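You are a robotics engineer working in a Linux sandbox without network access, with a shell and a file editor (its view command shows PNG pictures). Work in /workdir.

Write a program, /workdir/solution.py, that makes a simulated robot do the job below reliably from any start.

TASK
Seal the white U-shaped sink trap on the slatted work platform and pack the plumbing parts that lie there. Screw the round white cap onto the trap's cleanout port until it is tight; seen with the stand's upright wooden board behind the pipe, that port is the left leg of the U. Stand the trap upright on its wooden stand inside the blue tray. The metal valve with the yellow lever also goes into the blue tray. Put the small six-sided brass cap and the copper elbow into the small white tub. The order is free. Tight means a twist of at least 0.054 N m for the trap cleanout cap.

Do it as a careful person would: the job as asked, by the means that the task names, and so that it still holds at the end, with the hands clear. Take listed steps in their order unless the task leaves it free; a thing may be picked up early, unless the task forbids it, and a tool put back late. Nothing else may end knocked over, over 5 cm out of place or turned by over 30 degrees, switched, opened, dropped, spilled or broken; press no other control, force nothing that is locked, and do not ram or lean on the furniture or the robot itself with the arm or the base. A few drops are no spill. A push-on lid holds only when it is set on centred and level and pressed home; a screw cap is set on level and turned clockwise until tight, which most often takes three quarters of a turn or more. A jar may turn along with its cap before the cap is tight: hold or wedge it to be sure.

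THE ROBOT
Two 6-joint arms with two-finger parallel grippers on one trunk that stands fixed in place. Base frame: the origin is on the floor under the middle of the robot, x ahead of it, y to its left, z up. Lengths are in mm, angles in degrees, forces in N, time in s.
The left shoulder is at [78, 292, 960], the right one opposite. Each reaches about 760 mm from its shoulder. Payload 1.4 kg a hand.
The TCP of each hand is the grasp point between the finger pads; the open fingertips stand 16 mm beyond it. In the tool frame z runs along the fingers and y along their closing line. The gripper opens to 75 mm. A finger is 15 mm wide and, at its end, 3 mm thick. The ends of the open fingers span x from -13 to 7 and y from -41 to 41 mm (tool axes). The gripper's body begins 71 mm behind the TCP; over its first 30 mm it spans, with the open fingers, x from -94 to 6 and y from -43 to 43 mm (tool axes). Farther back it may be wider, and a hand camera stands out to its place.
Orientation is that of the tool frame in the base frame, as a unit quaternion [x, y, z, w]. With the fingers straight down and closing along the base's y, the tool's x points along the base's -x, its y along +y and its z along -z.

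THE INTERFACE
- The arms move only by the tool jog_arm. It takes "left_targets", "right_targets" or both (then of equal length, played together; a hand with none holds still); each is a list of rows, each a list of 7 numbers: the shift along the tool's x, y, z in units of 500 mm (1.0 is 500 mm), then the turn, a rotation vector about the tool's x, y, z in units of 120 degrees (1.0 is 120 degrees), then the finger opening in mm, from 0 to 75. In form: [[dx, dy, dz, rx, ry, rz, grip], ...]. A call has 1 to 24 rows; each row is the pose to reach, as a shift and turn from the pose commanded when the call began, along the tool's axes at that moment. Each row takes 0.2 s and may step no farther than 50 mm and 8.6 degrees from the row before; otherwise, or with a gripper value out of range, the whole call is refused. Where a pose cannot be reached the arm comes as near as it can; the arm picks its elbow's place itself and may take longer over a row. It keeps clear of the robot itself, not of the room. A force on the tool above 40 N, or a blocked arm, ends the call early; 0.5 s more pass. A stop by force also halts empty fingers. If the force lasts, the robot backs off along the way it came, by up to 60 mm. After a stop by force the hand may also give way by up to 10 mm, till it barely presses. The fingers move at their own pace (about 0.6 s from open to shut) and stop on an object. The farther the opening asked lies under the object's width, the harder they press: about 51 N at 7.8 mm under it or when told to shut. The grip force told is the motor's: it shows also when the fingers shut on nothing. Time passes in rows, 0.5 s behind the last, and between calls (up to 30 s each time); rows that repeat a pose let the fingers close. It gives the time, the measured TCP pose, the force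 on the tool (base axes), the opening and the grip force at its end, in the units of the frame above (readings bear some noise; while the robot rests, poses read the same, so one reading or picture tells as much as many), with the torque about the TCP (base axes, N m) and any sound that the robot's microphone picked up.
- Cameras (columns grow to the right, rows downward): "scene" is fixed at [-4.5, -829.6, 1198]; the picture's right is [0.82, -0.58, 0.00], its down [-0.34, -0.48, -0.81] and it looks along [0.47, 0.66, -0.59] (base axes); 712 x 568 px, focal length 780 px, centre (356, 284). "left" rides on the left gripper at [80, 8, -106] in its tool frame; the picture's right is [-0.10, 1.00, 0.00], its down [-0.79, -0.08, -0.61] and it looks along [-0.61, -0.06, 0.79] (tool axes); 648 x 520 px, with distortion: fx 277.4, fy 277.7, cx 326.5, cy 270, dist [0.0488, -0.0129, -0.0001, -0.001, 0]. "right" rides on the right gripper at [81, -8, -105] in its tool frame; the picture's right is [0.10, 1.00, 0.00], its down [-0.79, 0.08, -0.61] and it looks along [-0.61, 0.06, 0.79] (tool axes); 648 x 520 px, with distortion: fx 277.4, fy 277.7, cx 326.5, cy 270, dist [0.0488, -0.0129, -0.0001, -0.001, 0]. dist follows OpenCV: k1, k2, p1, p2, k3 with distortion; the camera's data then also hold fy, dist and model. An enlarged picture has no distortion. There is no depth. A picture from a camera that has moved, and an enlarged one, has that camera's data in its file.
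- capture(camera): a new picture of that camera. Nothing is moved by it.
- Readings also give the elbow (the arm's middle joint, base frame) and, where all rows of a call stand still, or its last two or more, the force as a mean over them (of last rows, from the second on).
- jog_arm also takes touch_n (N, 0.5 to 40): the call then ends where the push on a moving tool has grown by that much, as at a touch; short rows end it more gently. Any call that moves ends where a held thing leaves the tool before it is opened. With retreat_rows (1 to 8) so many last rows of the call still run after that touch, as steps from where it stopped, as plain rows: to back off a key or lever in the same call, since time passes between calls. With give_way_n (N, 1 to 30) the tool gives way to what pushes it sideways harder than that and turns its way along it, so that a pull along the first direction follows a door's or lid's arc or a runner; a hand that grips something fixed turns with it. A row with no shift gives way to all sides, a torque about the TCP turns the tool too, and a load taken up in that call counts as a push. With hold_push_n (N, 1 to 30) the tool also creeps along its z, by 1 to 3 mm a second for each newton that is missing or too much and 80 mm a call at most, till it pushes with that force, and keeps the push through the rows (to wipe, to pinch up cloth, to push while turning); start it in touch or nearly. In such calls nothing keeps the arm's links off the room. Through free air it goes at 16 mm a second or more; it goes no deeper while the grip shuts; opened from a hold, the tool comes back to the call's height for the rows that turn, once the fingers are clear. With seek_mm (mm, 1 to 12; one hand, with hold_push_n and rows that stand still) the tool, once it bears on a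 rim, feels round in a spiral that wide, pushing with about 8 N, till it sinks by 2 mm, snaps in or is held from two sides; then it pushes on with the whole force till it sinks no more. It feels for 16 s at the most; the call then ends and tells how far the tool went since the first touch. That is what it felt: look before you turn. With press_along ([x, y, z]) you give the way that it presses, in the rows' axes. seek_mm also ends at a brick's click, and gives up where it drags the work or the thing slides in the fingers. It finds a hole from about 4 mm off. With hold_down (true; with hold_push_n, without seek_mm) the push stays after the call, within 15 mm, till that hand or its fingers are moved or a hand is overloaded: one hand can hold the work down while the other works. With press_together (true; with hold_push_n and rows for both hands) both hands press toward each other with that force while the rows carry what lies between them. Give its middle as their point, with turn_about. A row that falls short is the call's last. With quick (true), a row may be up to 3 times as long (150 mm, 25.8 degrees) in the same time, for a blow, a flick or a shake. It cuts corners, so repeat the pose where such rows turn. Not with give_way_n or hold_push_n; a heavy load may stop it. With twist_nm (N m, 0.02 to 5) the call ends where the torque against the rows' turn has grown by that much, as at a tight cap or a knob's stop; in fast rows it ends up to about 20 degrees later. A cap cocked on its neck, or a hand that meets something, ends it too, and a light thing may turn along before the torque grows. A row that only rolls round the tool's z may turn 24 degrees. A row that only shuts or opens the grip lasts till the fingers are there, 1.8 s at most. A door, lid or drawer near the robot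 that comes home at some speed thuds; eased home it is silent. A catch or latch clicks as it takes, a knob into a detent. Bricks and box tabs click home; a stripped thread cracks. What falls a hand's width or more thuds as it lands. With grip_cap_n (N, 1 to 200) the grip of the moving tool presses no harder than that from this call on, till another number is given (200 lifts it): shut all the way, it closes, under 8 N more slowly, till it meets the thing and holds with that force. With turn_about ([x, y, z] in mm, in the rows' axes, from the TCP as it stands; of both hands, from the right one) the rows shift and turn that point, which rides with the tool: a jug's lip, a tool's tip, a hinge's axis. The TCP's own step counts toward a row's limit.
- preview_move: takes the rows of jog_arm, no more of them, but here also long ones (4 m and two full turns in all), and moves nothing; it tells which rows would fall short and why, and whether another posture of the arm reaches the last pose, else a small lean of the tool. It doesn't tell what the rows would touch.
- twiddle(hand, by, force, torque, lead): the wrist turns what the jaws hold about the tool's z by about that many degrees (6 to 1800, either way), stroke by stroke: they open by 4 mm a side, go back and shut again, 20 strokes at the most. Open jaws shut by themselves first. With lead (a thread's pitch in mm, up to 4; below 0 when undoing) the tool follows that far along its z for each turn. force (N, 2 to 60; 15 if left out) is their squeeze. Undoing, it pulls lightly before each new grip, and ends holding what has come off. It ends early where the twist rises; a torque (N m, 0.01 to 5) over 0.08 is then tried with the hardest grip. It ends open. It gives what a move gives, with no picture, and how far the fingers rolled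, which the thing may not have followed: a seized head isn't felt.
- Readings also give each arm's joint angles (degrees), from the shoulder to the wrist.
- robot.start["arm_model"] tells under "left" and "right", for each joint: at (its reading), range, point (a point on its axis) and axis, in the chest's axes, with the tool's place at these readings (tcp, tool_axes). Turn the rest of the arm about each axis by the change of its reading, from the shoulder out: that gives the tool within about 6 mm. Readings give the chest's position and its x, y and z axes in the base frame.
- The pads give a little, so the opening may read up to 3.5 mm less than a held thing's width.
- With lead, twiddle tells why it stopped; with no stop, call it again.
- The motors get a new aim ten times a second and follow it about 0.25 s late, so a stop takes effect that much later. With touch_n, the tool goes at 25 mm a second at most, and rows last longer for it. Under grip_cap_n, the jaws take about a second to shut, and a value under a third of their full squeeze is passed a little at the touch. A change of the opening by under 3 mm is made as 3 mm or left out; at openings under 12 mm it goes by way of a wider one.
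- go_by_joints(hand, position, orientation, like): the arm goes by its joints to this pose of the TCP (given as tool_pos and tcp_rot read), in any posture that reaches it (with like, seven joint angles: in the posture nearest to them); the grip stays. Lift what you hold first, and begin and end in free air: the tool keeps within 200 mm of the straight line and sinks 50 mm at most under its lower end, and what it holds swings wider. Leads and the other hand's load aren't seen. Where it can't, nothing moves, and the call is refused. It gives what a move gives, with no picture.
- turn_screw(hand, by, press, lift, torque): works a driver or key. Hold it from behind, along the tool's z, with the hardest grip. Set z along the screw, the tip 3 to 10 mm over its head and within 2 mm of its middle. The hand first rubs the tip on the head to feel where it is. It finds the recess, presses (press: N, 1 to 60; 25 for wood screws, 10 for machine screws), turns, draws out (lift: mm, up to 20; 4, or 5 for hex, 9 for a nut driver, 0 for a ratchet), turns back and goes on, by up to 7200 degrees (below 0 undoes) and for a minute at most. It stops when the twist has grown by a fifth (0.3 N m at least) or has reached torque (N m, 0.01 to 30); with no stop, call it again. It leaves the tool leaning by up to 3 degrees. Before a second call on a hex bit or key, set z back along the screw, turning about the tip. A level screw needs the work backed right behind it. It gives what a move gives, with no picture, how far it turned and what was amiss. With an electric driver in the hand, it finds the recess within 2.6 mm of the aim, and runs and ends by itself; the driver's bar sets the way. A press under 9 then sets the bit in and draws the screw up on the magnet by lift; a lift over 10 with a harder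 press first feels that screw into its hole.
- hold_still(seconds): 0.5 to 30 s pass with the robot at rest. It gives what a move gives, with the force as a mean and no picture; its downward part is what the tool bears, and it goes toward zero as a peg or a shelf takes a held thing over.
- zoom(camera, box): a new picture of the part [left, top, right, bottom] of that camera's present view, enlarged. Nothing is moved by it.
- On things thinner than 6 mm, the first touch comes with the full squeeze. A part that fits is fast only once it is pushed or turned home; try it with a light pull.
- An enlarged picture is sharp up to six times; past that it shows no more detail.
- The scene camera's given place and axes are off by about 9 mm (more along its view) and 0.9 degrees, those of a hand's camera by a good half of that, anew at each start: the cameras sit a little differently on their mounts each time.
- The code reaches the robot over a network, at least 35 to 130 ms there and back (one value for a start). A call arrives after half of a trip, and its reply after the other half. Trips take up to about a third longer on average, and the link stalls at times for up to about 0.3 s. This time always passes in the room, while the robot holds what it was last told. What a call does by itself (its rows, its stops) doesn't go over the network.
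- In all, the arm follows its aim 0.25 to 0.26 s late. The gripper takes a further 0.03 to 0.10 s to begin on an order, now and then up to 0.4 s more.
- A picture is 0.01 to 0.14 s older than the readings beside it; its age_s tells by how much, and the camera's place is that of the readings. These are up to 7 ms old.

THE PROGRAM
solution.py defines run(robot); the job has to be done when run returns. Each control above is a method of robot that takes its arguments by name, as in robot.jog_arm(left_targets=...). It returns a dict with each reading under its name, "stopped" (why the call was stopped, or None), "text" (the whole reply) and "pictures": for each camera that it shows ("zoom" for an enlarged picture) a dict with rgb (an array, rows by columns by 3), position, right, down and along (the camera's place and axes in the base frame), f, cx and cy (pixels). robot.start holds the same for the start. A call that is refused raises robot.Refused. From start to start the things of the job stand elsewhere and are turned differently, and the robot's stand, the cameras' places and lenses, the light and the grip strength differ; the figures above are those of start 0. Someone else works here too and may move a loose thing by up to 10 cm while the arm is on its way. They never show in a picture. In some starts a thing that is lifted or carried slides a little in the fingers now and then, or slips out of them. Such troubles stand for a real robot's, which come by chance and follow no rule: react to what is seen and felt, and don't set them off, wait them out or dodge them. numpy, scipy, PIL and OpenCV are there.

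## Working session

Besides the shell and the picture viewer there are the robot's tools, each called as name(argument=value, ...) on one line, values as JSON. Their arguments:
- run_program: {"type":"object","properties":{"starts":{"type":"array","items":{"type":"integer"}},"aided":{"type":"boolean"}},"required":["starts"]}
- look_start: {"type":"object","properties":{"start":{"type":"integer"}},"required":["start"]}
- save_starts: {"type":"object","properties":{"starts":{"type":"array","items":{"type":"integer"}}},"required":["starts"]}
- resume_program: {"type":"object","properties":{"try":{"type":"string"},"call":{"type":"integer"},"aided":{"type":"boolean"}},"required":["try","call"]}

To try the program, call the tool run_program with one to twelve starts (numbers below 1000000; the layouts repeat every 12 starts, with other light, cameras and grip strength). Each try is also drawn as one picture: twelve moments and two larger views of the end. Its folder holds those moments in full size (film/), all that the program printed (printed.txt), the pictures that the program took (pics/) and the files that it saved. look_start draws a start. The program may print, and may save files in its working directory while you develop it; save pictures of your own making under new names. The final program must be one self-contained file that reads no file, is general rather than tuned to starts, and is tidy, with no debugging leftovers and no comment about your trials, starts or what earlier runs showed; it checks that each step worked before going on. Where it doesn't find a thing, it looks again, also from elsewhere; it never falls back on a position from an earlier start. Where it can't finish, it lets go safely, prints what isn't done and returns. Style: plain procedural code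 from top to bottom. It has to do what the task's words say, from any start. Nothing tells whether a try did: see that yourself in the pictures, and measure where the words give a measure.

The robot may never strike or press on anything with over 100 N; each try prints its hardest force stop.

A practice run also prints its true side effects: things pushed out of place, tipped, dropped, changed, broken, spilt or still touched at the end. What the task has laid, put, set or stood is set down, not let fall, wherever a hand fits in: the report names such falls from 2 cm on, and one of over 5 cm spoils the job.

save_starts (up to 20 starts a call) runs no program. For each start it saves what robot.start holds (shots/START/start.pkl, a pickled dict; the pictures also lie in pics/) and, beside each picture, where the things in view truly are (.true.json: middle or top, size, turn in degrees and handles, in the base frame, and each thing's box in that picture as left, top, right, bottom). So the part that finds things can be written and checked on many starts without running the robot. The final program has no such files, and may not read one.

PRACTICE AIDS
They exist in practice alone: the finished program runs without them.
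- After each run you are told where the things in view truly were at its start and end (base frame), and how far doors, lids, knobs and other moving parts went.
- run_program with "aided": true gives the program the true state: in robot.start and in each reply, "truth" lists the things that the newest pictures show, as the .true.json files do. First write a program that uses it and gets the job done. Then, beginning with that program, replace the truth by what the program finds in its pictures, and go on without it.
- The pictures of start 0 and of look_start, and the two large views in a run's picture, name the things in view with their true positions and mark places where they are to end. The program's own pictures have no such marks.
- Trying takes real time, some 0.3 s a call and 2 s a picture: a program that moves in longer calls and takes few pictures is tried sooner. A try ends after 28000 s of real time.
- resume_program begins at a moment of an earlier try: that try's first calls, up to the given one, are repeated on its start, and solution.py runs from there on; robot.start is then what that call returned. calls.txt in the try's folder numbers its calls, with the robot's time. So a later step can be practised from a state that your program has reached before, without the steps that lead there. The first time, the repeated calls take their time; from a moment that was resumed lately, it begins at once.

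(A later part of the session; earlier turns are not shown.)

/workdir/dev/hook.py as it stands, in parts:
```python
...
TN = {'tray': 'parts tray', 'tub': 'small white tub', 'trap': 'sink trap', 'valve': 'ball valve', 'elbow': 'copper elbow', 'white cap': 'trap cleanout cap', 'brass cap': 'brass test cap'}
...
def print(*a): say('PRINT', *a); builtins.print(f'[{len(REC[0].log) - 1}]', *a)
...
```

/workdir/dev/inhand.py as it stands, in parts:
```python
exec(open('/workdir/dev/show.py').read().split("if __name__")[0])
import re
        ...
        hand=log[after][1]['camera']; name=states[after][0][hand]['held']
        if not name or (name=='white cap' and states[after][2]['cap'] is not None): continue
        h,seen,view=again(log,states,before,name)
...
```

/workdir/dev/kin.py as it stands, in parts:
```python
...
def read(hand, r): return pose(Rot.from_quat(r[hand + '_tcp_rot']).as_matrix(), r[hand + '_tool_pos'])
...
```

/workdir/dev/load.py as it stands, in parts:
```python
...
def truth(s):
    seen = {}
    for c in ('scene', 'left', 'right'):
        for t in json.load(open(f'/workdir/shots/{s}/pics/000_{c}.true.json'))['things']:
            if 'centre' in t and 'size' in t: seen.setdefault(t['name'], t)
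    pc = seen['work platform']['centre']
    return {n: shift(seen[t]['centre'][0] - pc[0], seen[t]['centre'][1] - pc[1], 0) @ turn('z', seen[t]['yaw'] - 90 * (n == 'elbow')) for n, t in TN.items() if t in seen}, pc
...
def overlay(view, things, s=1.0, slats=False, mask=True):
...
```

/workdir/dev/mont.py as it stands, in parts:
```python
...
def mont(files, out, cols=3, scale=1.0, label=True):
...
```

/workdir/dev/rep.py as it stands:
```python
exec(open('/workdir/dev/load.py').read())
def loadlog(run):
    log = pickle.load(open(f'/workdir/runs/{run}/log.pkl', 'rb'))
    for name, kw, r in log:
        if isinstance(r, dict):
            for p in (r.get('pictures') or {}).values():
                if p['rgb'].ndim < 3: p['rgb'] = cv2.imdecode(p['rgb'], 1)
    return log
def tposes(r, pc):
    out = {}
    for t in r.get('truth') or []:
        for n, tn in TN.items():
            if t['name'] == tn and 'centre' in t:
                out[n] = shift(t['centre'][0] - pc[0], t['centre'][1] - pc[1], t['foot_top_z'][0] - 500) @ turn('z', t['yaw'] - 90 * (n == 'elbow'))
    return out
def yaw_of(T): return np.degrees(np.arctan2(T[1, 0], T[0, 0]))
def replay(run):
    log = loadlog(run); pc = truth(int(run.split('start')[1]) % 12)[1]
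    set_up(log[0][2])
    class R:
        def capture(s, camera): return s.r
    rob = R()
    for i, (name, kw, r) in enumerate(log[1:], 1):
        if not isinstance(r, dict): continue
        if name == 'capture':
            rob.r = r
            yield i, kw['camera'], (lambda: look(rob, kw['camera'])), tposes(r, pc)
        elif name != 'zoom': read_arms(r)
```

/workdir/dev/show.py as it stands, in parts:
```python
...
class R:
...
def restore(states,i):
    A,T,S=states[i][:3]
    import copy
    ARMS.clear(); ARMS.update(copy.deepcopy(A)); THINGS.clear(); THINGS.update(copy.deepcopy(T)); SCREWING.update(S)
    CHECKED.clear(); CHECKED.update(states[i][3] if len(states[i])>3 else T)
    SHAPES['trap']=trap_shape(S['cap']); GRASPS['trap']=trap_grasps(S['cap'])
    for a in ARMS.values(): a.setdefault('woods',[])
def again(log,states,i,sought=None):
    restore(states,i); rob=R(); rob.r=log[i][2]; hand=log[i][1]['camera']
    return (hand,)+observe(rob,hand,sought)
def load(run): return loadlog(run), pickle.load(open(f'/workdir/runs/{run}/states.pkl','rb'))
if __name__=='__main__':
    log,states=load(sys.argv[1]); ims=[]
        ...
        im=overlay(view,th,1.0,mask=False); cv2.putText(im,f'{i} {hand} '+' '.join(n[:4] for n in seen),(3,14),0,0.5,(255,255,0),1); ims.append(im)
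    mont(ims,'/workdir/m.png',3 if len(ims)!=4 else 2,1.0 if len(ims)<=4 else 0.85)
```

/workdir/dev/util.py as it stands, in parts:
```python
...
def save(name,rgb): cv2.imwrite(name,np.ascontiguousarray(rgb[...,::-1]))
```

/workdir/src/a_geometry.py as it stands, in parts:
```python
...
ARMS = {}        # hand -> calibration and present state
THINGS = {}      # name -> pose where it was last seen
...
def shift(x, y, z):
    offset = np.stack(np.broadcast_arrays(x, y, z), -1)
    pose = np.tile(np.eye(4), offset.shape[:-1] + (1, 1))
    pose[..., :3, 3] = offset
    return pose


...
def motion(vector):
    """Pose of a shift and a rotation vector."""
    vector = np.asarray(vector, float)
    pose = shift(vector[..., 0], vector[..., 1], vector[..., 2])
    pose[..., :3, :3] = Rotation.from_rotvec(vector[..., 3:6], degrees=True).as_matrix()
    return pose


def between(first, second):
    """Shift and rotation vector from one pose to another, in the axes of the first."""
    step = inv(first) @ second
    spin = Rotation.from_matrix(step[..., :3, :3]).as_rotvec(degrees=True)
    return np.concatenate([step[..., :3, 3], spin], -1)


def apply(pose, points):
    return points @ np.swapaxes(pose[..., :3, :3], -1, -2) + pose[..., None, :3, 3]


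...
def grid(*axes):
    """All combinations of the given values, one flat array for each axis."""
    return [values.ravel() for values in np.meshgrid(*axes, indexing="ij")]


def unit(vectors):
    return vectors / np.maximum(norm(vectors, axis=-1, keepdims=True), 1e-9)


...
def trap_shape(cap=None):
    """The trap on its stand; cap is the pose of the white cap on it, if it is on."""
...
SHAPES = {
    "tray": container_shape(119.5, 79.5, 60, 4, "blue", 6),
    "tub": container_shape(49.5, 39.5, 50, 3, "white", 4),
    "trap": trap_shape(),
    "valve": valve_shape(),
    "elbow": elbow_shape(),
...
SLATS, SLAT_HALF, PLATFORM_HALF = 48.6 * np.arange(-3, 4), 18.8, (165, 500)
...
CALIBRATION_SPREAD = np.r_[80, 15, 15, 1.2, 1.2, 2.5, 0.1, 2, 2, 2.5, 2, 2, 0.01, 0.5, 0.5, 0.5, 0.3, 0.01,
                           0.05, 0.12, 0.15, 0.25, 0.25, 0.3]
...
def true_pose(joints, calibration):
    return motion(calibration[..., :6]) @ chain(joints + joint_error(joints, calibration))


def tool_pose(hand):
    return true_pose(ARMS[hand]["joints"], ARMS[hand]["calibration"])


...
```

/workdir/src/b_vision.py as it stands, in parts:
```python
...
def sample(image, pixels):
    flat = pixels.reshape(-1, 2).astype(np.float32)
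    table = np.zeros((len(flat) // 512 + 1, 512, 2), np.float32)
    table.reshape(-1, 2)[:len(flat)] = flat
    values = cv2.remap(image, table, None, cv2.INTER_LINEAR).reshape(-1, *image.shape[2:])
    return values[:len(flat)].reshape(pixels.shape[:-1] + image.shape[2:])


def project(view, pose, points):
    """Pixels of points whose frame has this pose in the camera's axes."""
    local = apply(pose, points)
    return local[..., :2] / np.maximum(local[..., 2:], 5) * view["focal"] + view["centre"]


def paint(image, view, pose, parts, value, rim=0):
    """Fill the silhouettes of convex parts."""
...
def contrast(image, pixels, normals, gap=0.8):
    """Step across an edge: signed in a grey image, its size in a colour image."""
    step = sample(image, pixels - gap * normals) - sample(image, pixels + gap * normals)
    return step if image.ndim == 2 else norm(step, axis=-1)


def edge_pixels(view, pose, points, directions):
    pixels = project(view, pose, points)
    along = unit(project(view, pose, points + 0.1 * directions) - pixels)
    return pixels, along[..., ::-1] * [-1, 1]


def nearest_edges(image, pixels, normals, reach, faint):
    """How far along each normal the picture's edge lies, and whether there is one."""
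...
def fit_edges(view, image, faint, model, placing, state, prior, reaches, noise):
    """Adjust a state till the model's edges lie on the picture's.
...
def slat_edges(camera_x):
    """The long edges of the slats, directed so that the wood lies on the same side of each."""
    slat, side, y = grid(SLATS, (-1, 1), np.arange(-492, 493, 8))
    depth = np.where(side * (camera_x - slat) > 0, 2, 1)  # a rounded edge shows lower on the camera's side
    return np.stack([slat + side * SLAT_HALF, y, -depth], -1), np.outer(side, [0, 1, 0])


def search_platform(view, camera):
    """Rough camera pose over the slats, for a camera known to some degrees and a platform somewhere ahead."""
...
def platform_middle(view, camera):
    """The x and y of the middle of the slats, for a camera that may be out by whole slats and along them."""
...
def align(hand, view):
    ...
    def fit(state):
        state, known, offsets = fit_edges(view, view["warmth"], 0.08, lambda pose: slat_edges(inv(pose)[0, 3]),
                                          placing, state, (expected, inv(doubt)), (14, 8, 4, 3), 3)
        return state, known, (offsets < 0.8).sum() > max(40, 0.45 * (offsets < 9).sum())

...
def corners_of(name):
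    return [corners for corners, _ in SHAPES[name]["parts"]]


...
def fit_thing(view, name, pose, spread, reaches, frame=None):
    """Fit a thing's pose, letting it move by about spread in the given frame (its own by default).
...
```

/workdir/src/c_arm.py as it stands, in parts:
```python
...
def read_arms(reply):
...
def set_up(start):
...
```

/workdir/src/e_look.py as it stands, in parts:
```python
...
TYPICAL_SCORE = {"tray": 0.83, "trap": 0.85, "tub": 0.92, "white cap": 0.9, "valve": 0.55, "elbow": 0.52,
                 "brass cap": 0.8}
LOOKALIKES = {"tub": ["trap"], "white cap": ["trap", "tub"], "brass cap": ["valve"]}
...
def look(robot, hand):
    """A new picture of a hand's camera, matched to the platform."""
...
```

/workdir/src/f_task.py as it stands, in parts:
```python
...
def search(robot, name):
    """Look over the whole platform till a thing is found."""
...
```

```bash
cd /workdir; cat > /tmp/a.py <<'E'
exec(open('/workdir/dev/show.py').read().split("if __name__")[0])
rows=[]
for s in range(24,36):
  log,states=load(f'017_start{s}')
  for i in sorted(states)[2:45]:
    restore(states,i); hand=log[i][1]['camera']; arm=ARMS[hand]
    if not arm['aligned']: continue
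    rob=R(); rob.r=log[i][2]
    add_edge_maps=lambda v:0
    view=look(rob,hand)
    if not view['aligned']: continue
    cam=view['camera']; P,D=slat_edges(cam[0,3])
    clear=view['clear'].copy()
    for n,T in THINGS.items(): paint(clear,view,inv(cam)@T,corners_of(n),0,4)
    px,nm=edge_pixels(view,inv(cam),P,D); seen=sample(clear,px)>.99
    P,D,px,nm=P[seen],D[seen],px[seen],nm[seen]
    if len(P)<50: continue
    Z=apply(inv(cam),P)[:,2]
    off,found=nearest_edges(view['warmth'],px,nm,np.clip(3*277/Z,2.5,24),0.08)
    sight=unit((P-cam[:3,3])*[1,0,1]); side=D[:,1]
    perp=np.c_[-sight[:,2],0*side,sight[:,0]]*side[:,None]   # outward
    per=((project(view,inv(cam),P+0.1*perp)-px)*nm).sum(-1)/0.1
    ang=np.degrees(np.arctan2(-sight[:,2],side*sight[:,0]))  # <90 far edge, >90 near edge
    rows.append(np.c_[ang,off/per,off*np.sign(per),found,np.round((P[:,0]-side*SLAT_HALF)/48.6)*side,Z,0*Z+cam[2,3],0*Z+s])
np.save('/tmp/rows.npy',np.vstack(rows))
E
python /tmp/a.py; python - <<'E'
import numpy as np
r=np.load('/tmp/rows.npy')
for a in [8,12,16,20,25,30,40,50,60,75,90,105,120,130,140,150,155,160,164,168]:
  pass
b=[8,12,16,20,25,30,40,50,60,75,90,105,120,130,140,150,155,160,164,168,172]
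for lo,hi in zip(b,b[1:]):
    m=(r[:,0]>lo)&(r[:,0]<=hi); out=f'{lo}-{hi}'
    for k in (m&(r[:,4]!=3),m&(r[:,4]==3)):
        f=k&(r[:,3]>0)
        if f.sum()>20: out+=f' | n={k.sum():6d} found {f.sum()/k.sum():.2f} mm {np.median(r[f,1]):5.2f} px {np.median(r[f,2]):5.2f} iqr {np.subtract(*np.percentile(r[f,2],[75,25])):.2f}'
    print(out)
E
```

```text
8-12 | n=    43 found 0.98 mm  0.00 px  0.00 iqr 0.25
12-16 | n=   110 found 0.61 mm -0.48 px -0.41 iqr 0.41 | n=   147 found 0.99 mm  0.39 px  0.27 iqr 0.66
16-20 | n=   437 found 0.79 mm -0.51 px -0.46 iqr 0.36 | n=   301 found 1.00 mm -0.13 px -0.10 iqr 0.44
20-25 | n=  1044 found 0.97 mm -0.28 px -0.27 iqr 0.38 | n=   795 found 1.00 mm -0.04 px -0.04 iqr 0.32
25-30 | n=  1403 found 1.00 mm -0.04 px -0.05 iqr 0.36 | n=   628 found 0.85 mm  0.00 px  0.00 iqr 0.40
30-40 | n=  3725 found 0.99 mm  0.11 px  0.13 iqr 0.38 | n=  4131 found 0.95 mm -0.15 px -0.12 iqr 0.34
40-50 | n= 11096 found 0.99 mm  0.06 px  0.05 iqr 0.25 | n=  9186 found 0.98 mm -0.35 px -0.28 iqr 0.48
50-60 | n= 19334 found 0.98 mm  0.17 px  0.15 iqr 0.29 | n=  5674 found 0.96 mm -0.17 px -0.16 iqr 0.47
60-75 | n= 32813 found 0.98 mm  0.10 px  0.09 iqr 0.60 | n=  5301 found 0.96 mm -0.07 px -0.08 iqr 0.38
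75-90 | n= 29601 found 0.99 mm -0.00 px -0.00 iqr 0.59 | n=  7366 found 0.98 mm -0.11 px -0.14 iqr 0.35
90-105 | n= 31641 found 0.99 mm  0.07 px  0.07 iqr 0.48 | n=  2814 found 0.77 mm  0.62 px  0.68 iqr 1.44
105-120 | n= 32905 found 0.99 mm  0.01 px  0.01 iqr 0.39 | n=   562 found 0.15 mm  0.28 px  0.48 iqr 0.76
120-130 | n= 21426 found 0.98 mm -0.00 px -0.00 iqr 0.43
130-140 | n= 12873 found 0.99 mm  0.01 px  0.01 iqr 0.47
140-150 | n=  4023 found 0.99 mm  0.12 px  0.12 iqr 0.76
150-155 | n=  1521 found 0.99 mm -0.02 px -0.02 iqr 0.73
155-160 | n=  1158 found 0.98 mm -0.20 px -0.17 iqr 0.51
160-164 | n=   529 found 0.81 mm -0.55 px -0.47 iqr 0.50
164-168 | n=   136 found 0.72 mm -1.20 px -1.16 iqr 0.57
168-172 | n=    40 found 0.55 mm -1.17 px -0.99 iqr 0.34
```

```bash
cd /workdir; cat > dev/evalcal.py <<'E'
exec(open('/workdir/dev/show.py').read().split("if __name__")[0])
variant=sys.argv[1]
if variant!='0': exec(open(f'/tmp/var{variant}.py').read())
add_edge_maps=lambda v:0
rows=[]
for s in range(24,36):
    run=f'017_start{s}'; log,states=load(run); pc=truth(s%12)[1]; set_up(log[0][2]); SHAPES['trap']=trap_shape(); k=0
    for i,(name,kw,r) in enumerate(log[1:],1):
        if not isinstance(r,dict): continue
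        if name!='capture': read_arms(r); continue
        hand=kw['camera']; A,T,S=states[i][:3]; k+=1
        if S['cap'] is not None or k>24 or A[hand]['held']=='white cap': break
        ARMS[hand].update(held=A[hand]['held'],hold=A[hand].get('hold'))
        rob=R(); rob.r=r; view=look(rob,hand)
        if not ARMS[hand]['aligned']: continue
        cam=view['camera']; tilt=np.degrees(np.arccos(min(1,-tool_pose(hand)[2,2])))
        for n,P in tposes(r,pc).items():
            if n in ('white cap','trap','tub','tray','brass cap') and n!=A[hand]['held'] and P[2,3]<2 and norm((P-cam)[:3,3])<330:
                best=(0,)
                for dy in (-8,0,8):
                    p,sc,sh=fit_thing(view,n,shift(0,dy,0)@P,[30,30,30,.6,.6,8],(6,4,3,2,1.5,1))
                    if sc>best[0] and sh>0.6: best=sc,p
                if best[0]>0.7: rows.append((s,i,list(TN).index(n),tilt,cam[2,3],view['aligned'],*(best[1]-P)[:3,3],best[0]))
r=np.array(rows); np.save(f'/tmp/cal{variant}.npy',r)
for k in np.unique(r[:,2]): r[r[:,2]==k,8]-=np.median(r[r[:,2]==k,8])
for nm,m in (('high',r[:,4]>250),('low',(r[:,4]<=250)&(r[:,3]<25)),('graze',(r[:,4]<=250)&(r[:,3]>=25))):
    print(variant,nm,m.sum(),'aligned',r[m,5].mean().round(2),'dx',r[m,6].mean().round(1),r[m,6].std().round(2),np.percentile(abs(r[m,6]),95).round(1),'dz',r[m,8].mean().round(1),r[m,8].std().round(2),np.percentile(abs(r[m,8]),95).round(1))
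print(r[(abs(r[:,8])>4.5)|(abs(r[:,6])>6)][:,[0,1,2,3,5,6,8]].round(0).astype(int).tolist())
E
cat > /tmp/var1.py <<'E'
def slat_edges(eye):
    slat, side, angle = grid(SLATS, (-1, 1), np.radians(np.arange(-70, 70.1, 1.25)))
    x = slat + side * SLAT_HALF
    y = eye[1] + np.hypot(x - eye[0], eye[2]) * np.tan(angle)
    near = side * (eye[0] - x) > 0
    keep = (abs(y) < 495) & (abs(x - eye[0]) < 3.2 * eye[2]) & ~(near & (abs(x) > 160))
    return np.stack([x, y, -1.0 - near], -1)[keep], np.outer(side, [0, 1, 0])[keep]
import inspect as _i
src=open('/workdir/src/b_vision.py').read()
import re
exec(re.search(r'^def align\(.*?(?=\n\n\n)',src,re.S|re.M)[0].replace('inv(pose)[0, 3]','inv(pose)[:3, 3]'))
E
(time python dev/evalcal.py 0) > /tmp/o1 2>&1 & python dev/evalcal.py 1 > /tmp/o2 2>&1; wait; cat /tmp/o1 /tmp/o2
```

```text
0 high 16 aligned 1.0 dx -0.6 1.6 2.6 dz 1.5 2.99 5.9
0 low 48 aligned 1.0 dx -0.5 1.37 2.6 dz -0.1 2.22 4.4
0 graze 56 aligned 0.95 dx 0.8 3.17 8.4 dz -0.7 2.27 5.5
[[24, 44, 6, 0, 1, -2, 6], [26, 22, 6, 45, 1, 9, -5], [27, 35, 6, 0, 1, -5, 11], [29, 46, 6, 35, 1, 8, -8], [29, 46, 5, 35, 1, 7, -5], [29, 60, 6, 41, 1, 9, -8], [29, 60, 5, 41, 1, 11, -6], [31, 111, 5, 26, 1, -1, 5], [35, 43, 6, 10, 1, -4, 7]]

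real	0m35.813s
user	0m34.983s
sys	0m0.365s
1 high 12 aligned 1.0 dx -0.7 1.85 3.4 dz 1.3 3.34 7.1
1 low 47 aligned 1.0 dx -0.6 1.44 3.3 dz 0.1 2.35 4.5
1 graze 55 aligned 0.93 dx -0.1 2.47 4.8 dz -0.3 1.47 2.8
[[24, 44, 6, 0, 1, -2, 7], [26, 22, 6, 45, 0, 10, -6], [27, 35, 6, 0, 1, -6, 11], [29, 46, 6, 34, 1, -7, 4], [34, 26, 6, 0, 1, -3, -5], [35, 43, 6, 10, 1, -4, 7]]
```

```bash
cd /workdir; cat > /tmp/a.py <<'E'
exec(open('/workdir/dev/show.py').read().split("if __name__")[0])
exec(open('/tmp/var1.py').read())
ims=[]
for run,i in (('017_start26',22),('017_start29',46),('017_start29',22),('017_start29',32),('017_start29',108),('017_start29',60)):
    log,states=load(run); hand,seen,view=again(log,states,i)
    im=overlay(view,[(n,THINGS[n]) for n in seen],1.0,mask=False)
    for u,v in project(view,inv(view['camera']),slat_edges(view['camera'][:3,3])[0]):
        if 0<u<648 and 0<v<520: im[int(round(v))%520,int(round(u))%648]=(0,255,0)
    cv2.putText(im,f"{run} {i} {view['aligned']}",(3,14),0,0.5,(255,255,0),1); ims.append(im[:340])
mont(ims,'/workdir/m.png',2,1.45)
E
python /tmp/a.py
```

```text
(no output)
```

View /workdir/m.png

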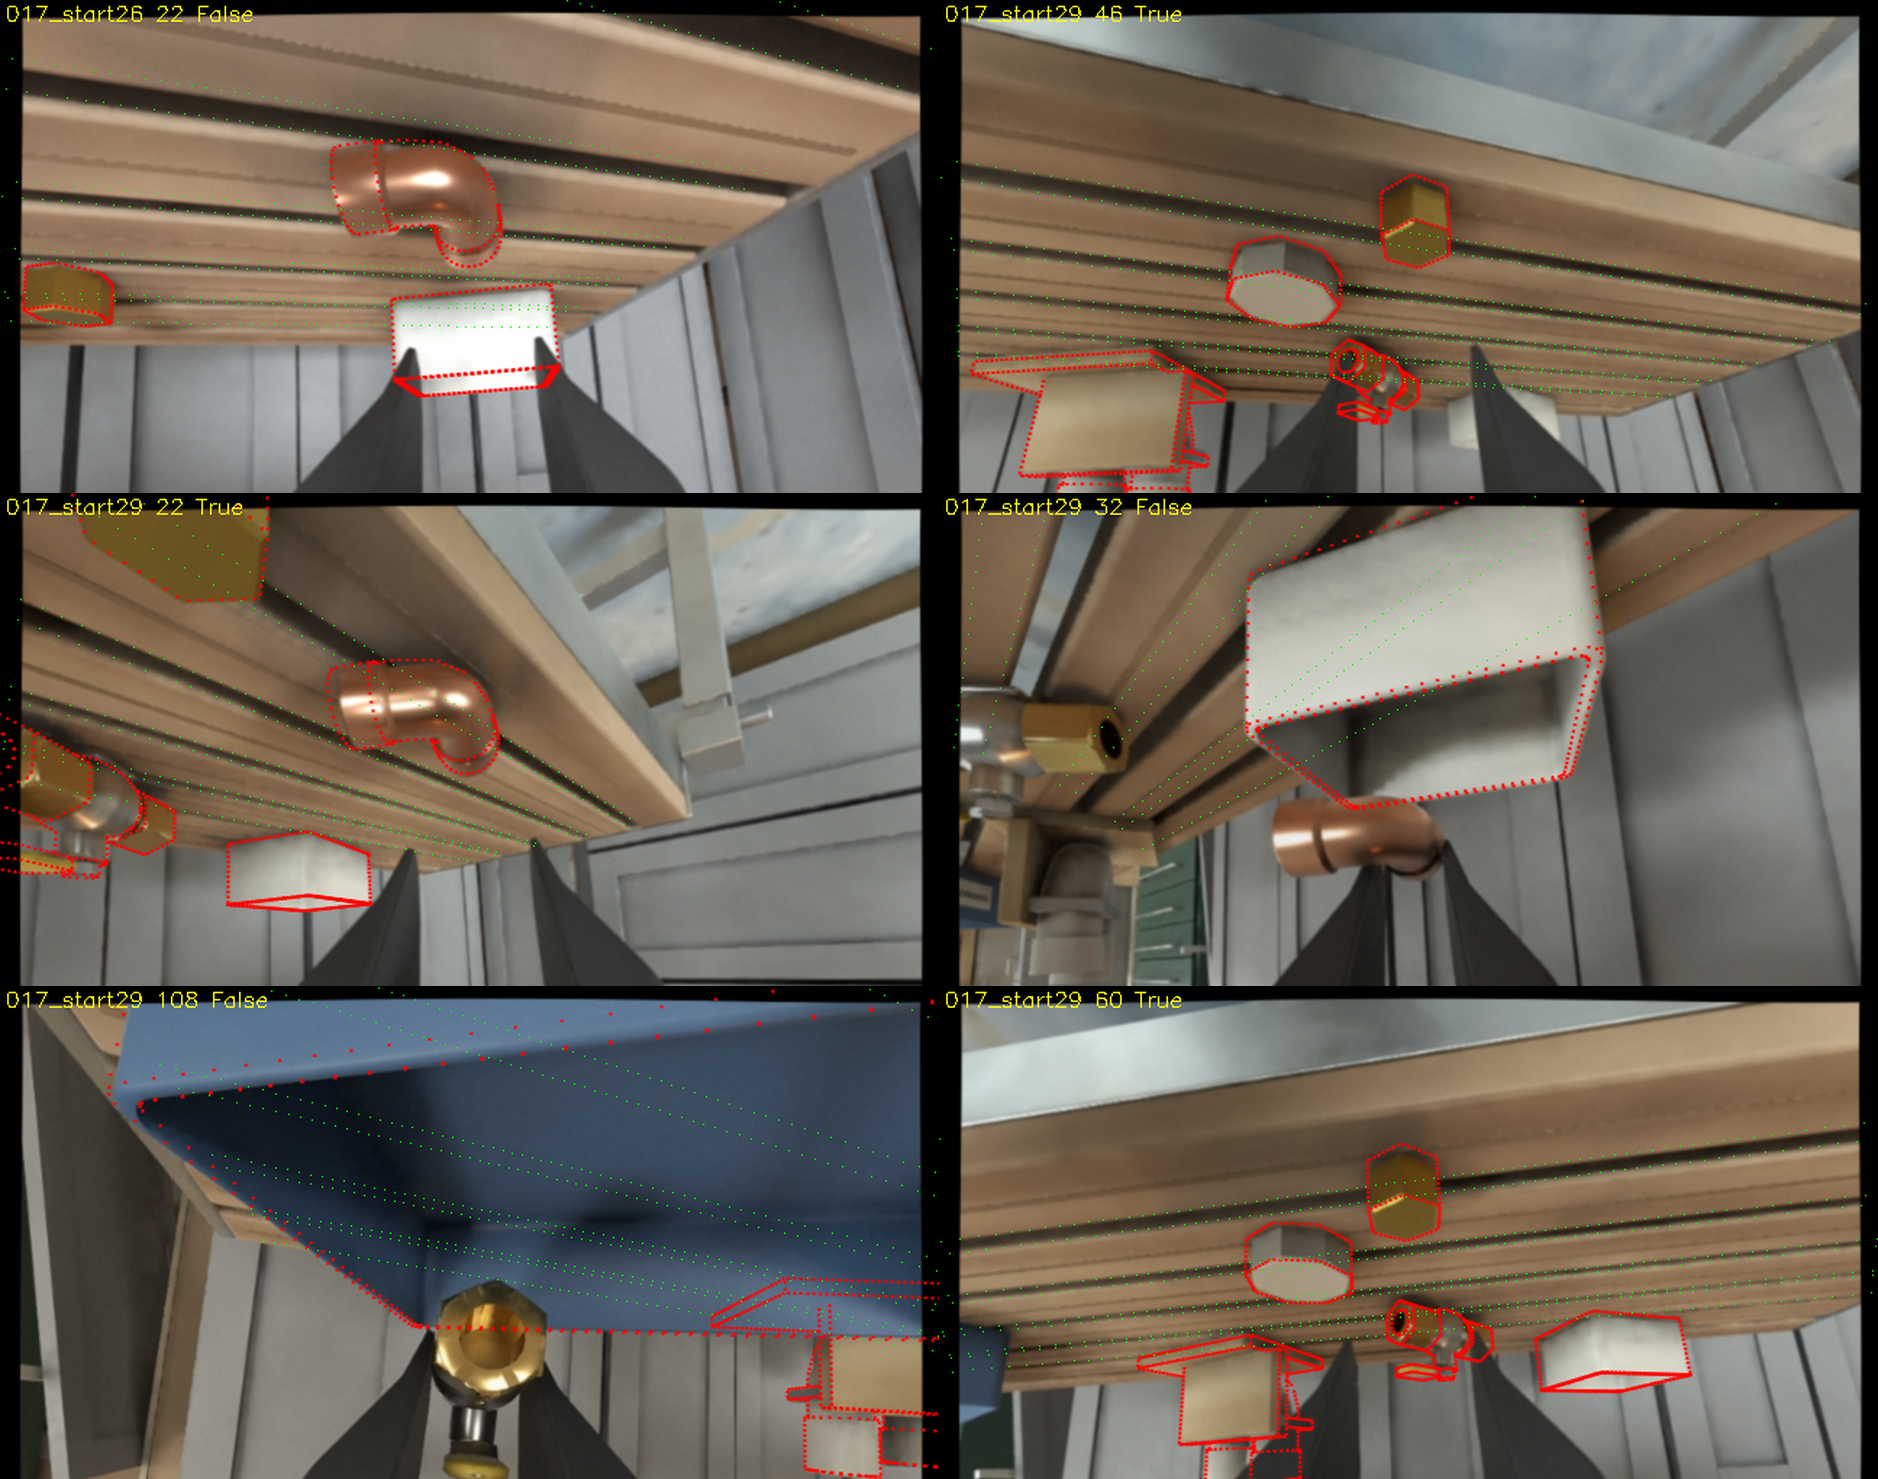

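```bash
cd /workdir; cat > /tmp/var2.py <<'E'
def slat_edges(eye):
    slat, side, angle = grid(SLATS, (-1, 1), np.radians(np.arange(-70, 70.1, 1.25)))
    x = slat + side * SLAT_HALF
    y = eye[1] + np.hypot(x - eye[0], eye[2]) * np.tan(angle)
    near = side * (eye[0] - x) > 0
    keep = (abs(y) < 495) & (abs(x - eye[0]) < 3.2 * eye[2]) & ~(near & (abs(x) > 160))
    return np.stack([x, y, -1.0 - near], -1)[keep], np.outer(side, [0, 1, 0])[keep]

def align(hand, view):
    arm = ARMS[hand]
    expected, doubt = arm["calibration"].copy(), arm["doubt"].copy()
    expected[18:] = doubt[18:] = doubt[:, 18:] = 0
    doubt[18:, 18:] = np.diag(CALIBRATION_SPREAD[18:] ** 2)
    doubt[:3, :3] += np.diag([0.1, 1, 0.1])

    def placing(state):
        return inv(true_pose(arm["joints"], state) @ arm["mount"])

    bare = dict(view, clear=view["clear"].copy())
    for name in THINGS.keys() - {arm["held"]} if arm["aligned"] else ():
        paint(bare["clear"], view, placing(expected) @ THINGS[name], corners_of(name), 0, 2)

    def fit(state, reaches=(14, 8, 4, 3)):
        state, known, offsets = fit_edges(bare, view["warmth"], 0.08, lambda pose: slat_edges(inv(pose)[:3, 3]),
                                          placing, state, (expected, inv(doubt)), reaches, 3)
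        good = (offsets < 0.8).sum()
        return state, known, good * (good > max(40, 0.45 * (offsets < 9).sum()))

    if arm["aligned"]:
        draws = np.random.default_rng(0).normal(size=(1000, len(expected))) * np.linspace(0, 1.5, 1000)[:, None]
        guesses = expected + draws @ np.linalg.cholesky(doubt).T
        points, directions = slat_edges(inv(placing(expected))[:3, 3])
        pixels, normals = edge_pixels(view, placing(expected), points, directions)
        seen = np.flatnonzero(sample(bare["clear"], pixels) > 0.99)[::3]
        merits = np.clip(contrast(view["warmth"], project(view, placing(guesses), points[seen]), normals[seen], 1.5), -0.2, 0.2).sum(1)
        state, known, view["aligned"] = max(fit(expected), fit(guesses[merits.argmax()], (4, 3, 2, 2)), key=lambda fit: fit[2])
    else:
        camera = inv(placing(expected))
        rough = search_platform(view, camera) @ inv(camera) @ motion(expected[:6])
        state, known, view["aligned"] = fit(np.r_[between(np.eye(4), rough), expected[6:]])
        if view["aligned"]:
            state[:2] -= platform_middle(view, inv(placing(state)))
            expected[1] = state[1]
            state, known, view["aligned"] = fit(state)
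    view["aligned"] = view["aligned"] > 0
    if view["aligned"]:
        arm.update(calibration=state, doubt=inv(known), aligned=True)
    view["camera"] = tool_pose(hand) @ arm["mount"]
E
sed -i 's/ARMS\[hand\].update(held=A\[hand\]\[.held.\],hold=A\[hand\].get(.hold.))/&; THINGS.clear(); THINGS.update(T)/; s/k>24/k>30/' dev/evalcal.py
sed 's/state, known, view\["aligned"\] = max(fit(expected), \(.*\), key=lambda fit: fit\[2\])/state, known, view["aligned"] = \1/' /tmp/var2.py > /tmp/var3.py
python dev/evalcal.py 2 > /tmp/o1 2>&1 & python dev/evalcal.py 3 > /tmp/o2 2>&1; wait; cat /tmp/o1 /tmp/o2
```

```text
2 high 12 aligned 1.0 dx -0.7 1.88 3.5 dz 1.4 3.54 7.5
2 low 50 aligned 1.0 dx -0.5 1.43 3.3 dz -0.1 2.35 4.3
2 graze 54 aligned 0.94 dx -0.2 2.29 5.4 dz -0.3 1.44 3.3
[[24, 44, 6, 0, 1, -2, 7], [26, 22, 6, 45, 1, 7, -4], [27, 35, 6, 0, 1, -6, 12], [29, 46, 6, 34, 1, -7, 4], [35, 43, 6, 10, 1, -4, 7]]
3 high 12 aligned 1.0 dx -0.7 1.86 3.4 dz 1.4 3.47 7.3
3 low 50 aligned 1.0 dx -0.5 1.36 3.0 dz -0.1 2.33 4.3
3 graze 54 aligned 0.94 dx -0.2 2.24 5.4 dz -0.3 1.43 3.1
[[24, 44, 6, 0, 1, -2, 7], [26, 22, 6, 45, 1, 7, -5], [27, 35, 6, 0, 1, -6, 12], [29, 46, 6, 34, 1, -7, 4], [35, 43, 6, 10, 1, -4, 7]]
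```

```bash
cd /workdir; cat > dev/slides.py <<'E'
exec(open('/workdir/dev/show.py').read().split("if __name__")[0])
import re
for run in sys.argv[1:]:
    run=run.rstrip('/').split('/')[-1]
    log=pickle.load(open(f'/workdir/runs/{run}/log.pkl','rb')); states=pickle.load(open(f'/workdir/runs/{run}/states.pkl','rb')); notes=open(f'/workdir/runs/{run}/notes.txt').read()
    pc=truth(int(run.split('start')[1])%12)[1]; restore(states,max(states)); out=[]
    for m in re.finditer(r'TAKE (.*?) (left|right) .*\n(?:.* look .*\n)*\[(\d+) \d+s\] held(?s:.*?)\[(\d+) \d+s\] (?:LET GO|PRINT)',notes):
        name,hand,a,b=m[1],m[2],int(m[3]),int(m[4]); ARMS[hand]['calibration'][18:]=0; last=None
        for i in range(a,b-1):
            r=log[i][2]
            if log[i][0]=='capture' or not isinstance(r,dict): continue
            read_arms(r); P=tposes(r,pc).get(name); t=[t for t in r['truth'] if t['name']==TN[name] and 'centre' in t]
            if P is None: continue
            P[2,3]=t[0]['centre'][2]-500
            rel=inv(tool_pose(hand))@P; v=np.r_[rel[:3,3],t[0].get('tilt',0)]
            if last is not None and (norm((v-last)[:3])>4.5 or abs(v-last)[3]>4) and not (name=='trap' and 'cost 0 ' in m[0]): out.append(f'{i}(+{i-a}) {name[:5]} {(v-last).round().astype(int).tolist()}')
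            last=v
    print(run,' | '.join(out))
E
python dev/slides.py runs/017_* runs/016_*
```

```text
017_start24 28(+3) elbow [-7, -4, 4, 1] | 105(+3) brass [6, -12, -6, 11] | 106(+4) brass [4, 2, -3, -11] | 132(+3) valve [5, 6, -3, 3] | 153(+3) valve [0, -4, 1, 1]
017_start25 29(+3) elbow [9, -6, -6, 1] | 49(+3) brass [7, -7, -6, 23] | 50(+4) brass [3, 4, -3, -23] | 71(+3) valve [-1, 5, -1, 0] | 92(+3) trap [6, 1, -4, 0] | 126(+15) white [-7, -1, 2, 0] | 192(+3) trap [-3, -7, 4, 32] | 193(+4) trap [-4, 0, 1, -32] | 202(+13) trap [-2, 0, 5, 0]
017_start26 53(+3) brass [10, 8, -4, 0] | 73(+3) valve [-6, 5, 0, -1] | 98(+3) valve [13, 0, -1, 1] | 99(+4) valve [1, 5, 0, 0] | 142(+3) white [10, -13, 0, 0] | 143(+4) white [8, 6, -1, 0] | 155(+16) white [-7, -5, -1, 0] | 157(+18) white [-7, 4, 1, 0] | 222(+2) trap [-2, 10, -2, 1] | 244(+3) trap [10, 9, -2, -1]
017_start27 26(+1) brass [0, 0, 8, 2] | 45(+3) elbow [3, -3, 1, 1] | 66(+3) brass [-5, 3, 2, 24] | 67(+4) brass [2, 1, 1, -24] | 86(+3) brass [-2, -4, 2, -1] | 271(+3) trap [4, 4, -1, 0]
017_start28 31(+3) elbow [-11, 2, 2, 0] | 74(+3) valve [1, 1, -4, 0] | 100(+3) valve [4, 5, -1, 2] | 119(+2) trap [19, -7, 0, 0] | 154(+15) white [-14, 1, 4, 0] | 218(+3) trap [4, -2, -1, 0]
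017_start29 29(+3) elbow [1, -3, 5, 1] | 68(+3) brass [2, 1, 8, -1] | 126(+3) trap [-4, 1, 0, 0] | 229(+3) trap [-5, 0, 0, 0]
017_start30 
017_start31 32(+3) elbow [4, -18, -4, 14] | 33(+4) elbow [10, 1, -2, -14] | 53(+3) brass [4, -2, -3, 0] | 75(+3) valve [-1, 0, 7, 8] | 124(+3) white [-5, -1, 1, -1]
017_start32 30(+3) elbow [2, -4, 0, 1] | 50(+3) brass [10, 4, -2, 1] | 72(+3) valve [-4, 4, 5, 0] | 98(+3) valve [4, 4, -1, 0] | 136(+3) white [0, 6, 0, 0] | 149(+16) white [0, -5, 0, 0] | 151(+18) white [-4, -2, 2, 0]
017_start33 46(+3) brass [5, 4, -2, 0]
017_start34 69(+3) brass [10, -21, 1, 1] | 91(+1) valve [2, -1, -4, 1] | 93(+3) valve [-6, 0, 5, 0] | 97(+7) valve [-2, 5, 1, 0] | 148(+3) white [0, 4, 3, 2] | 160(+15) white [-3, -6, 1, 0] | 162(+17) white [-5, -2, 1, 0] | 232(+3) trap [-9, -5, 0, -2] | 233(+4) trap [-3, 4, 0, 0]
017_start35 28(+3) elbow [38, 7, 1, 0] | 29(+4) elbow [1, 7, 0, 0] | 67(+3) valve [27, -15, -10, 3] | 90(+3) valve [-24, 15, 14, 1] | 126(+15) white [-16, 15, 1, 0] | 197(+3) trap [-34, -2, -1, -1] | 198(+4) trap [-1, 6, 1, 0]
016_start13 29(+3) brass [-6, 2, 3, 7] | 30(+4) brass [0, -1, 0, -7] | 146(+3) trap [7, 1, -3, 0] | 195(+15) white [-5, -1, 1, 0]
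016_start14 55(+3) brass [10, 11, -10, -1] | 81(+3) valve [-7, 8, 2, 1] | 128(+3) trap [2, -3, -3, 0] | 148(+3) white [13, -19, 0, 0] | 149(+4) white [12, 8, 0, -1] | 173(+28) white [-9, -7, -1, 0] | 175(+30) white [-11, 5, 1, 0] | 177(+32) white [-1, 13, 0, 0] | 231(+2) trap [-2, 11, -2, 1] | 250(+3) trap [14, 11, -3, -1]
016_start19 32(+3) elbow [13, -44, -11, 12] | 33(+4) elbow [18, 1, -5, -12] | 56(+3) brass [20, 0, -14, -2] | 58(+5) brass [-12, -2, 10, 41] | 60(+7) brass [11, 5, -9, -40] | 84(+3) valve [-6, 8, 4, 0] | 135(+3) valve [-17, -4, 13, 3] | 158(+3) white [-18, -9, 5, 0] | 245(+3) trap [-4, -2, 6, 1] | 249(+7) trap [-2, 1, -1, 38] | 253(+11) trap [-1, -2, 2, -35] | 257(+15) trap [-1, 1, -2, 37] | 261(+19) trap [0, -4, 2, -35] | 265(+23) trap [-2, 3, -2, 36] | 269(+27) trap [0, -4, 2, -35] | 273(+31) trap [-1, 3, -3, 36] | 277(+35) trap [0, -3, 2, -33] | 281(+39) trap [-1, 4, -2, 35] | 304(+3) trap [-7, -3, 7, 2] | 308(+7) trap [-2, 0, -3, 38] | 312(+11) trap [0, -3, 2, -35] | 316(+15) trap [-2, 1, -3, 37] | 320(+19) trap [0, -4, 2, -35] | 324(+23) trap [-2, 3, -3, 37] | 328(+27) trap [0, -3, 2, -35] | 332(+31) trap [-1, 3, -2, 36] | 336(+35) trap [-1, -3, 2, -33] | 340(+39) trap [-2, 2, -2, 36] | 363(+3) trap [-8, -4, 7, 1] | 367(+7) trap [-2, 0, -3, 38] | 371(+11) trap [0, -3, 2, -35] | 375(+15) trap [-1, 4, -2, 37] | 379(+19) trap [0, -3, 2, -35] | 383(+23) trap [-2, 3, -3, 36] | 387(+27) trap [0, -3, 1, -33] | 391(+31) trap [-1, 3, -3, 35] | 395(+35) trap [-1, -3, 2, -33] | 399(+39) trap [-1, 4, -2, 34] | 426(+7) trap [-1, 1, -2, 37] | 430(+11) trap [0, -4, 2, -35] | 434(+15) trap [-1, 1, -3, 36] | 438(+19) trap [0, -3, 2, -34] | 442(+23) trap [-1, 3, -3, 35] | 446(+27) trap [0, -4, 2, -32] | 450(+31) trap [-2, 3, -2, 34] | 454(+35) trap [-1, -3, 3, -31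] | 458(+39) trap [0, 3, -3, 32] | 485(+7) trap [-1, 0, -2, 39] | 489(+11) trap [-1, -4, 2, -35] | 493(+15) trap [-2, 1, -2, 36] | 497(+19) trap [0, -3, 1, -34] | 501(+23) trap [-1, 4, -2, 36] | 505(+27) trap [0, -3, 2, -33] | 509(+31) trap [0, 4, -2, 33] | 513(+35) trap [0, -3, 2, -32] | 517(+39) trap [-2, 3, -2, 34] | 544(+7) trap [-1, 1, -3, 38] | 548(+11) trap [-1, -4, 2, -36] | 552(+15) trap [-2, 2, -3, 39] | 556(+19) trap [-1, -2, 3, -34] | 560(+23) trap [-1, 4, -3, 35] | 564(+27) trap [-1, -3, 2, -33] | 568(+31) trap [-2, 3, -3, 34] | 572(+35) trap [0, -4, 2, -31] | 576(+39) trap [-1, 3, -3, 33] | 601(+3) trap [-2, -2, 4, 0] | 605(+7) trap [-1, 0, -2, 39] | 609(+11) trap [-1, -2, 2, -38] | 613(+15) trap [0, 3, -2, 38] | 617(+19) trap [0, -2, 3, -37] | 621(+23) trap [-2, 3, -2, 39] | 625(+27) trap [-1, -3, 2, -36] | 629(+31) trap [0, 2, -3, 37] | 633(+35) trap [1, -3, 2, -37] | 637(+39) trap [-1, 2, -2, 38] | 674(+7) trap [-2, 1, -3, 39] | 678(+11) trap [-1, -4, 2, -35] | 682(+15) trap [-2, 3, -2, 39] | 686(+19) trap [0, -4, 2, -35] | 690(+23) trap [-1, 3, -3, 37] | 694(+27) trap [-1, -4, 2, -36] | 698(+31) trap [-1, 1, -3, 36] | 702(+35) trap [1, -2, 2, -36] | 706(+39) trap [-1, 3, -4, 37] | 734(+7) trap [-2, 0, -2, 36] | 738(+11) trap [-1, -4, 1, -35] | 742(+15) trap [-1, 1, -2, 36] | 746(+19) trap [-1, -5, 2, -33] | 750(+23) trap [0, 3, -2, 34] | 754(+27) trap [0, -2, 2, -31] | 758(+31) trap [-2, 4, -2, 34] | 762(+35) trap [-1, -3, 2, -31] | 766(+39) trap [-2, 4, -3, 33] | 794(+7) trap [0, 0, -3, 38] | 798(+11) trap [0, -1, 2, -35] | 802(+15) trap [-2, 1, -2, 36] | 806(+19) trap [0, -3, 2, -34] | 810(+23) trap [-2, 3, -2, 37] | 814(+27) trap [-1, -3, 1, -33] | 818(+31) trap [-2, 3, -2, 34] | 822(+35) trap [0, -3, 3, -33] | 826(+39) trap [-1, 0, -2, 34] | 854(+7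) trap [-1, 1, -2, 38] | 858(+11) trap [-1, -5, 2, -36] | 862(+15) trap [-2, 3, -3, 37] | 866(+19) trap [-1, -2, 2, -35] | 870(+23) trap [-2, 3, -3, 36] | 874(+27) trap [0, -2, 3, -34] | 878(+31) trap [-2, 3, -2, 36] | 882(+35) trap [-1, -2, 3, -32] | 886(+39) trap [-1, 3, -3, 34] | 915(+7) trap [-2, 0, -2, 39] | 919(+11) trap [-1, -3, 2, -36] | 923(+15) trap [-1, 3, -3, 39] | 927(+19) trap [0, -3, 2, -35] | 931(+23) trap [0, 3, -2, 36] | 935(+27) trap [-1, -2, 2, -35] | 939(+31) trap [-1, 3, -2, 37] | 943(+35) trap [0, -1, 2, -34] | 947(+39) trap [-2, 2, -3, 34] | 977(+7) trap [-2, 1, -3, 39] | 981(+11) trap [-1, -2, 3, -35] | 985(+15) trap [-1, 1, -3, 36] | 989(+19) trap [0, -4, 2, -33] | 993(+23) trap [-2, 3, -3, 35] | 997(+27) trap [0, -2, 3, -33] | 1001(+31) trap [-1, 4, -2, 34] | 1005(+35) trap [0, -3, 3, -31] | 1009(+39) trap [-1, 5, -2, 33] | 1036(+7) trap [0, 3, -3, 37] | 1040(+11) trap [-1, -3, 3, -35] | 1044(+15) trap [-1, 4, -3, 37] | 1048(+19) trap [-1, -4, 2, -35] | 1052(+23) trap [-1, 4, -1, 36] | 1056(+27) trap [1, -1, 2, -33] | 1060(+31) trap [-2, 1, -2, 35] | 1064(+35) trap [-1, -2, 1, -33] | 1068(+39) trap [-1, 0, -1, 34]
```

```bash
cd /workdir; python - <<'E'
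s=open('dev/slides.py').read()
s=s.replace("restore(states,max(states)); out=[]","restore(states,max(states)); out=[]; k=sorted(states)[4]; tp={**tposes(log[sorted(states)[1]][2],pc),**tposes(log[sorted(states)[3]][2],pc)}; gy=np.median([(states[k][1][n]-tp[n])[1,3] for n in tp if n in states[k][1]])")
s=s.replace("P[2,3]=t[0]['centre'][2]-500","P[2,3]=t[0]['centre'][2]-500; P[1,3]+=gy; P[:3,3]=P[:3,3]")
s=s.replace("(norm((v-last)[:3])>4.5 or abs(v-last)[3]>4)","norm((v-last)[:3])>6 and v[3]<10 and last[3]<10")
s=s.replace("' | '.join(out))","round(gy),' | '.join(out[:8]))")
open('dev/slides.py','w').write(s)
E
python dev/slides.py runs/017_* runs/016_start1[34]
```

```text
017_start24 5 
017_start25 5 
017_start26 7 
017_start27 -1 26(+1) brass [0, 0, 8, 2]
017_start28 10 
017_start29 1 68(+3) brass [1, 0, 8, -1]
017_start30 -1 
017_start31 7 
017_start32 6 98(+3) valve [0, 6, 2, 0] | 117(+2) trap [-5, 4, -1, 0] | 205(+3) trap [8, -5, 0, 0]
017_start33 3 196(+3) trap [4, -4, -1, -1]
017_start34 12 93(+3) valve [6, -5, -6, 0] | 162(+17) white [7, 0, -1, 0] | 232(+3) trap [10, 2, 0, -2] | 233(+4) trap [1, -8, 0, 0]
017_start35 22 
016_start13 7 29(+3) brass [-16, 8, 8, 7] | 51(+3) elbow [-5, -5, 5, 0]
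016_start14 13 
```

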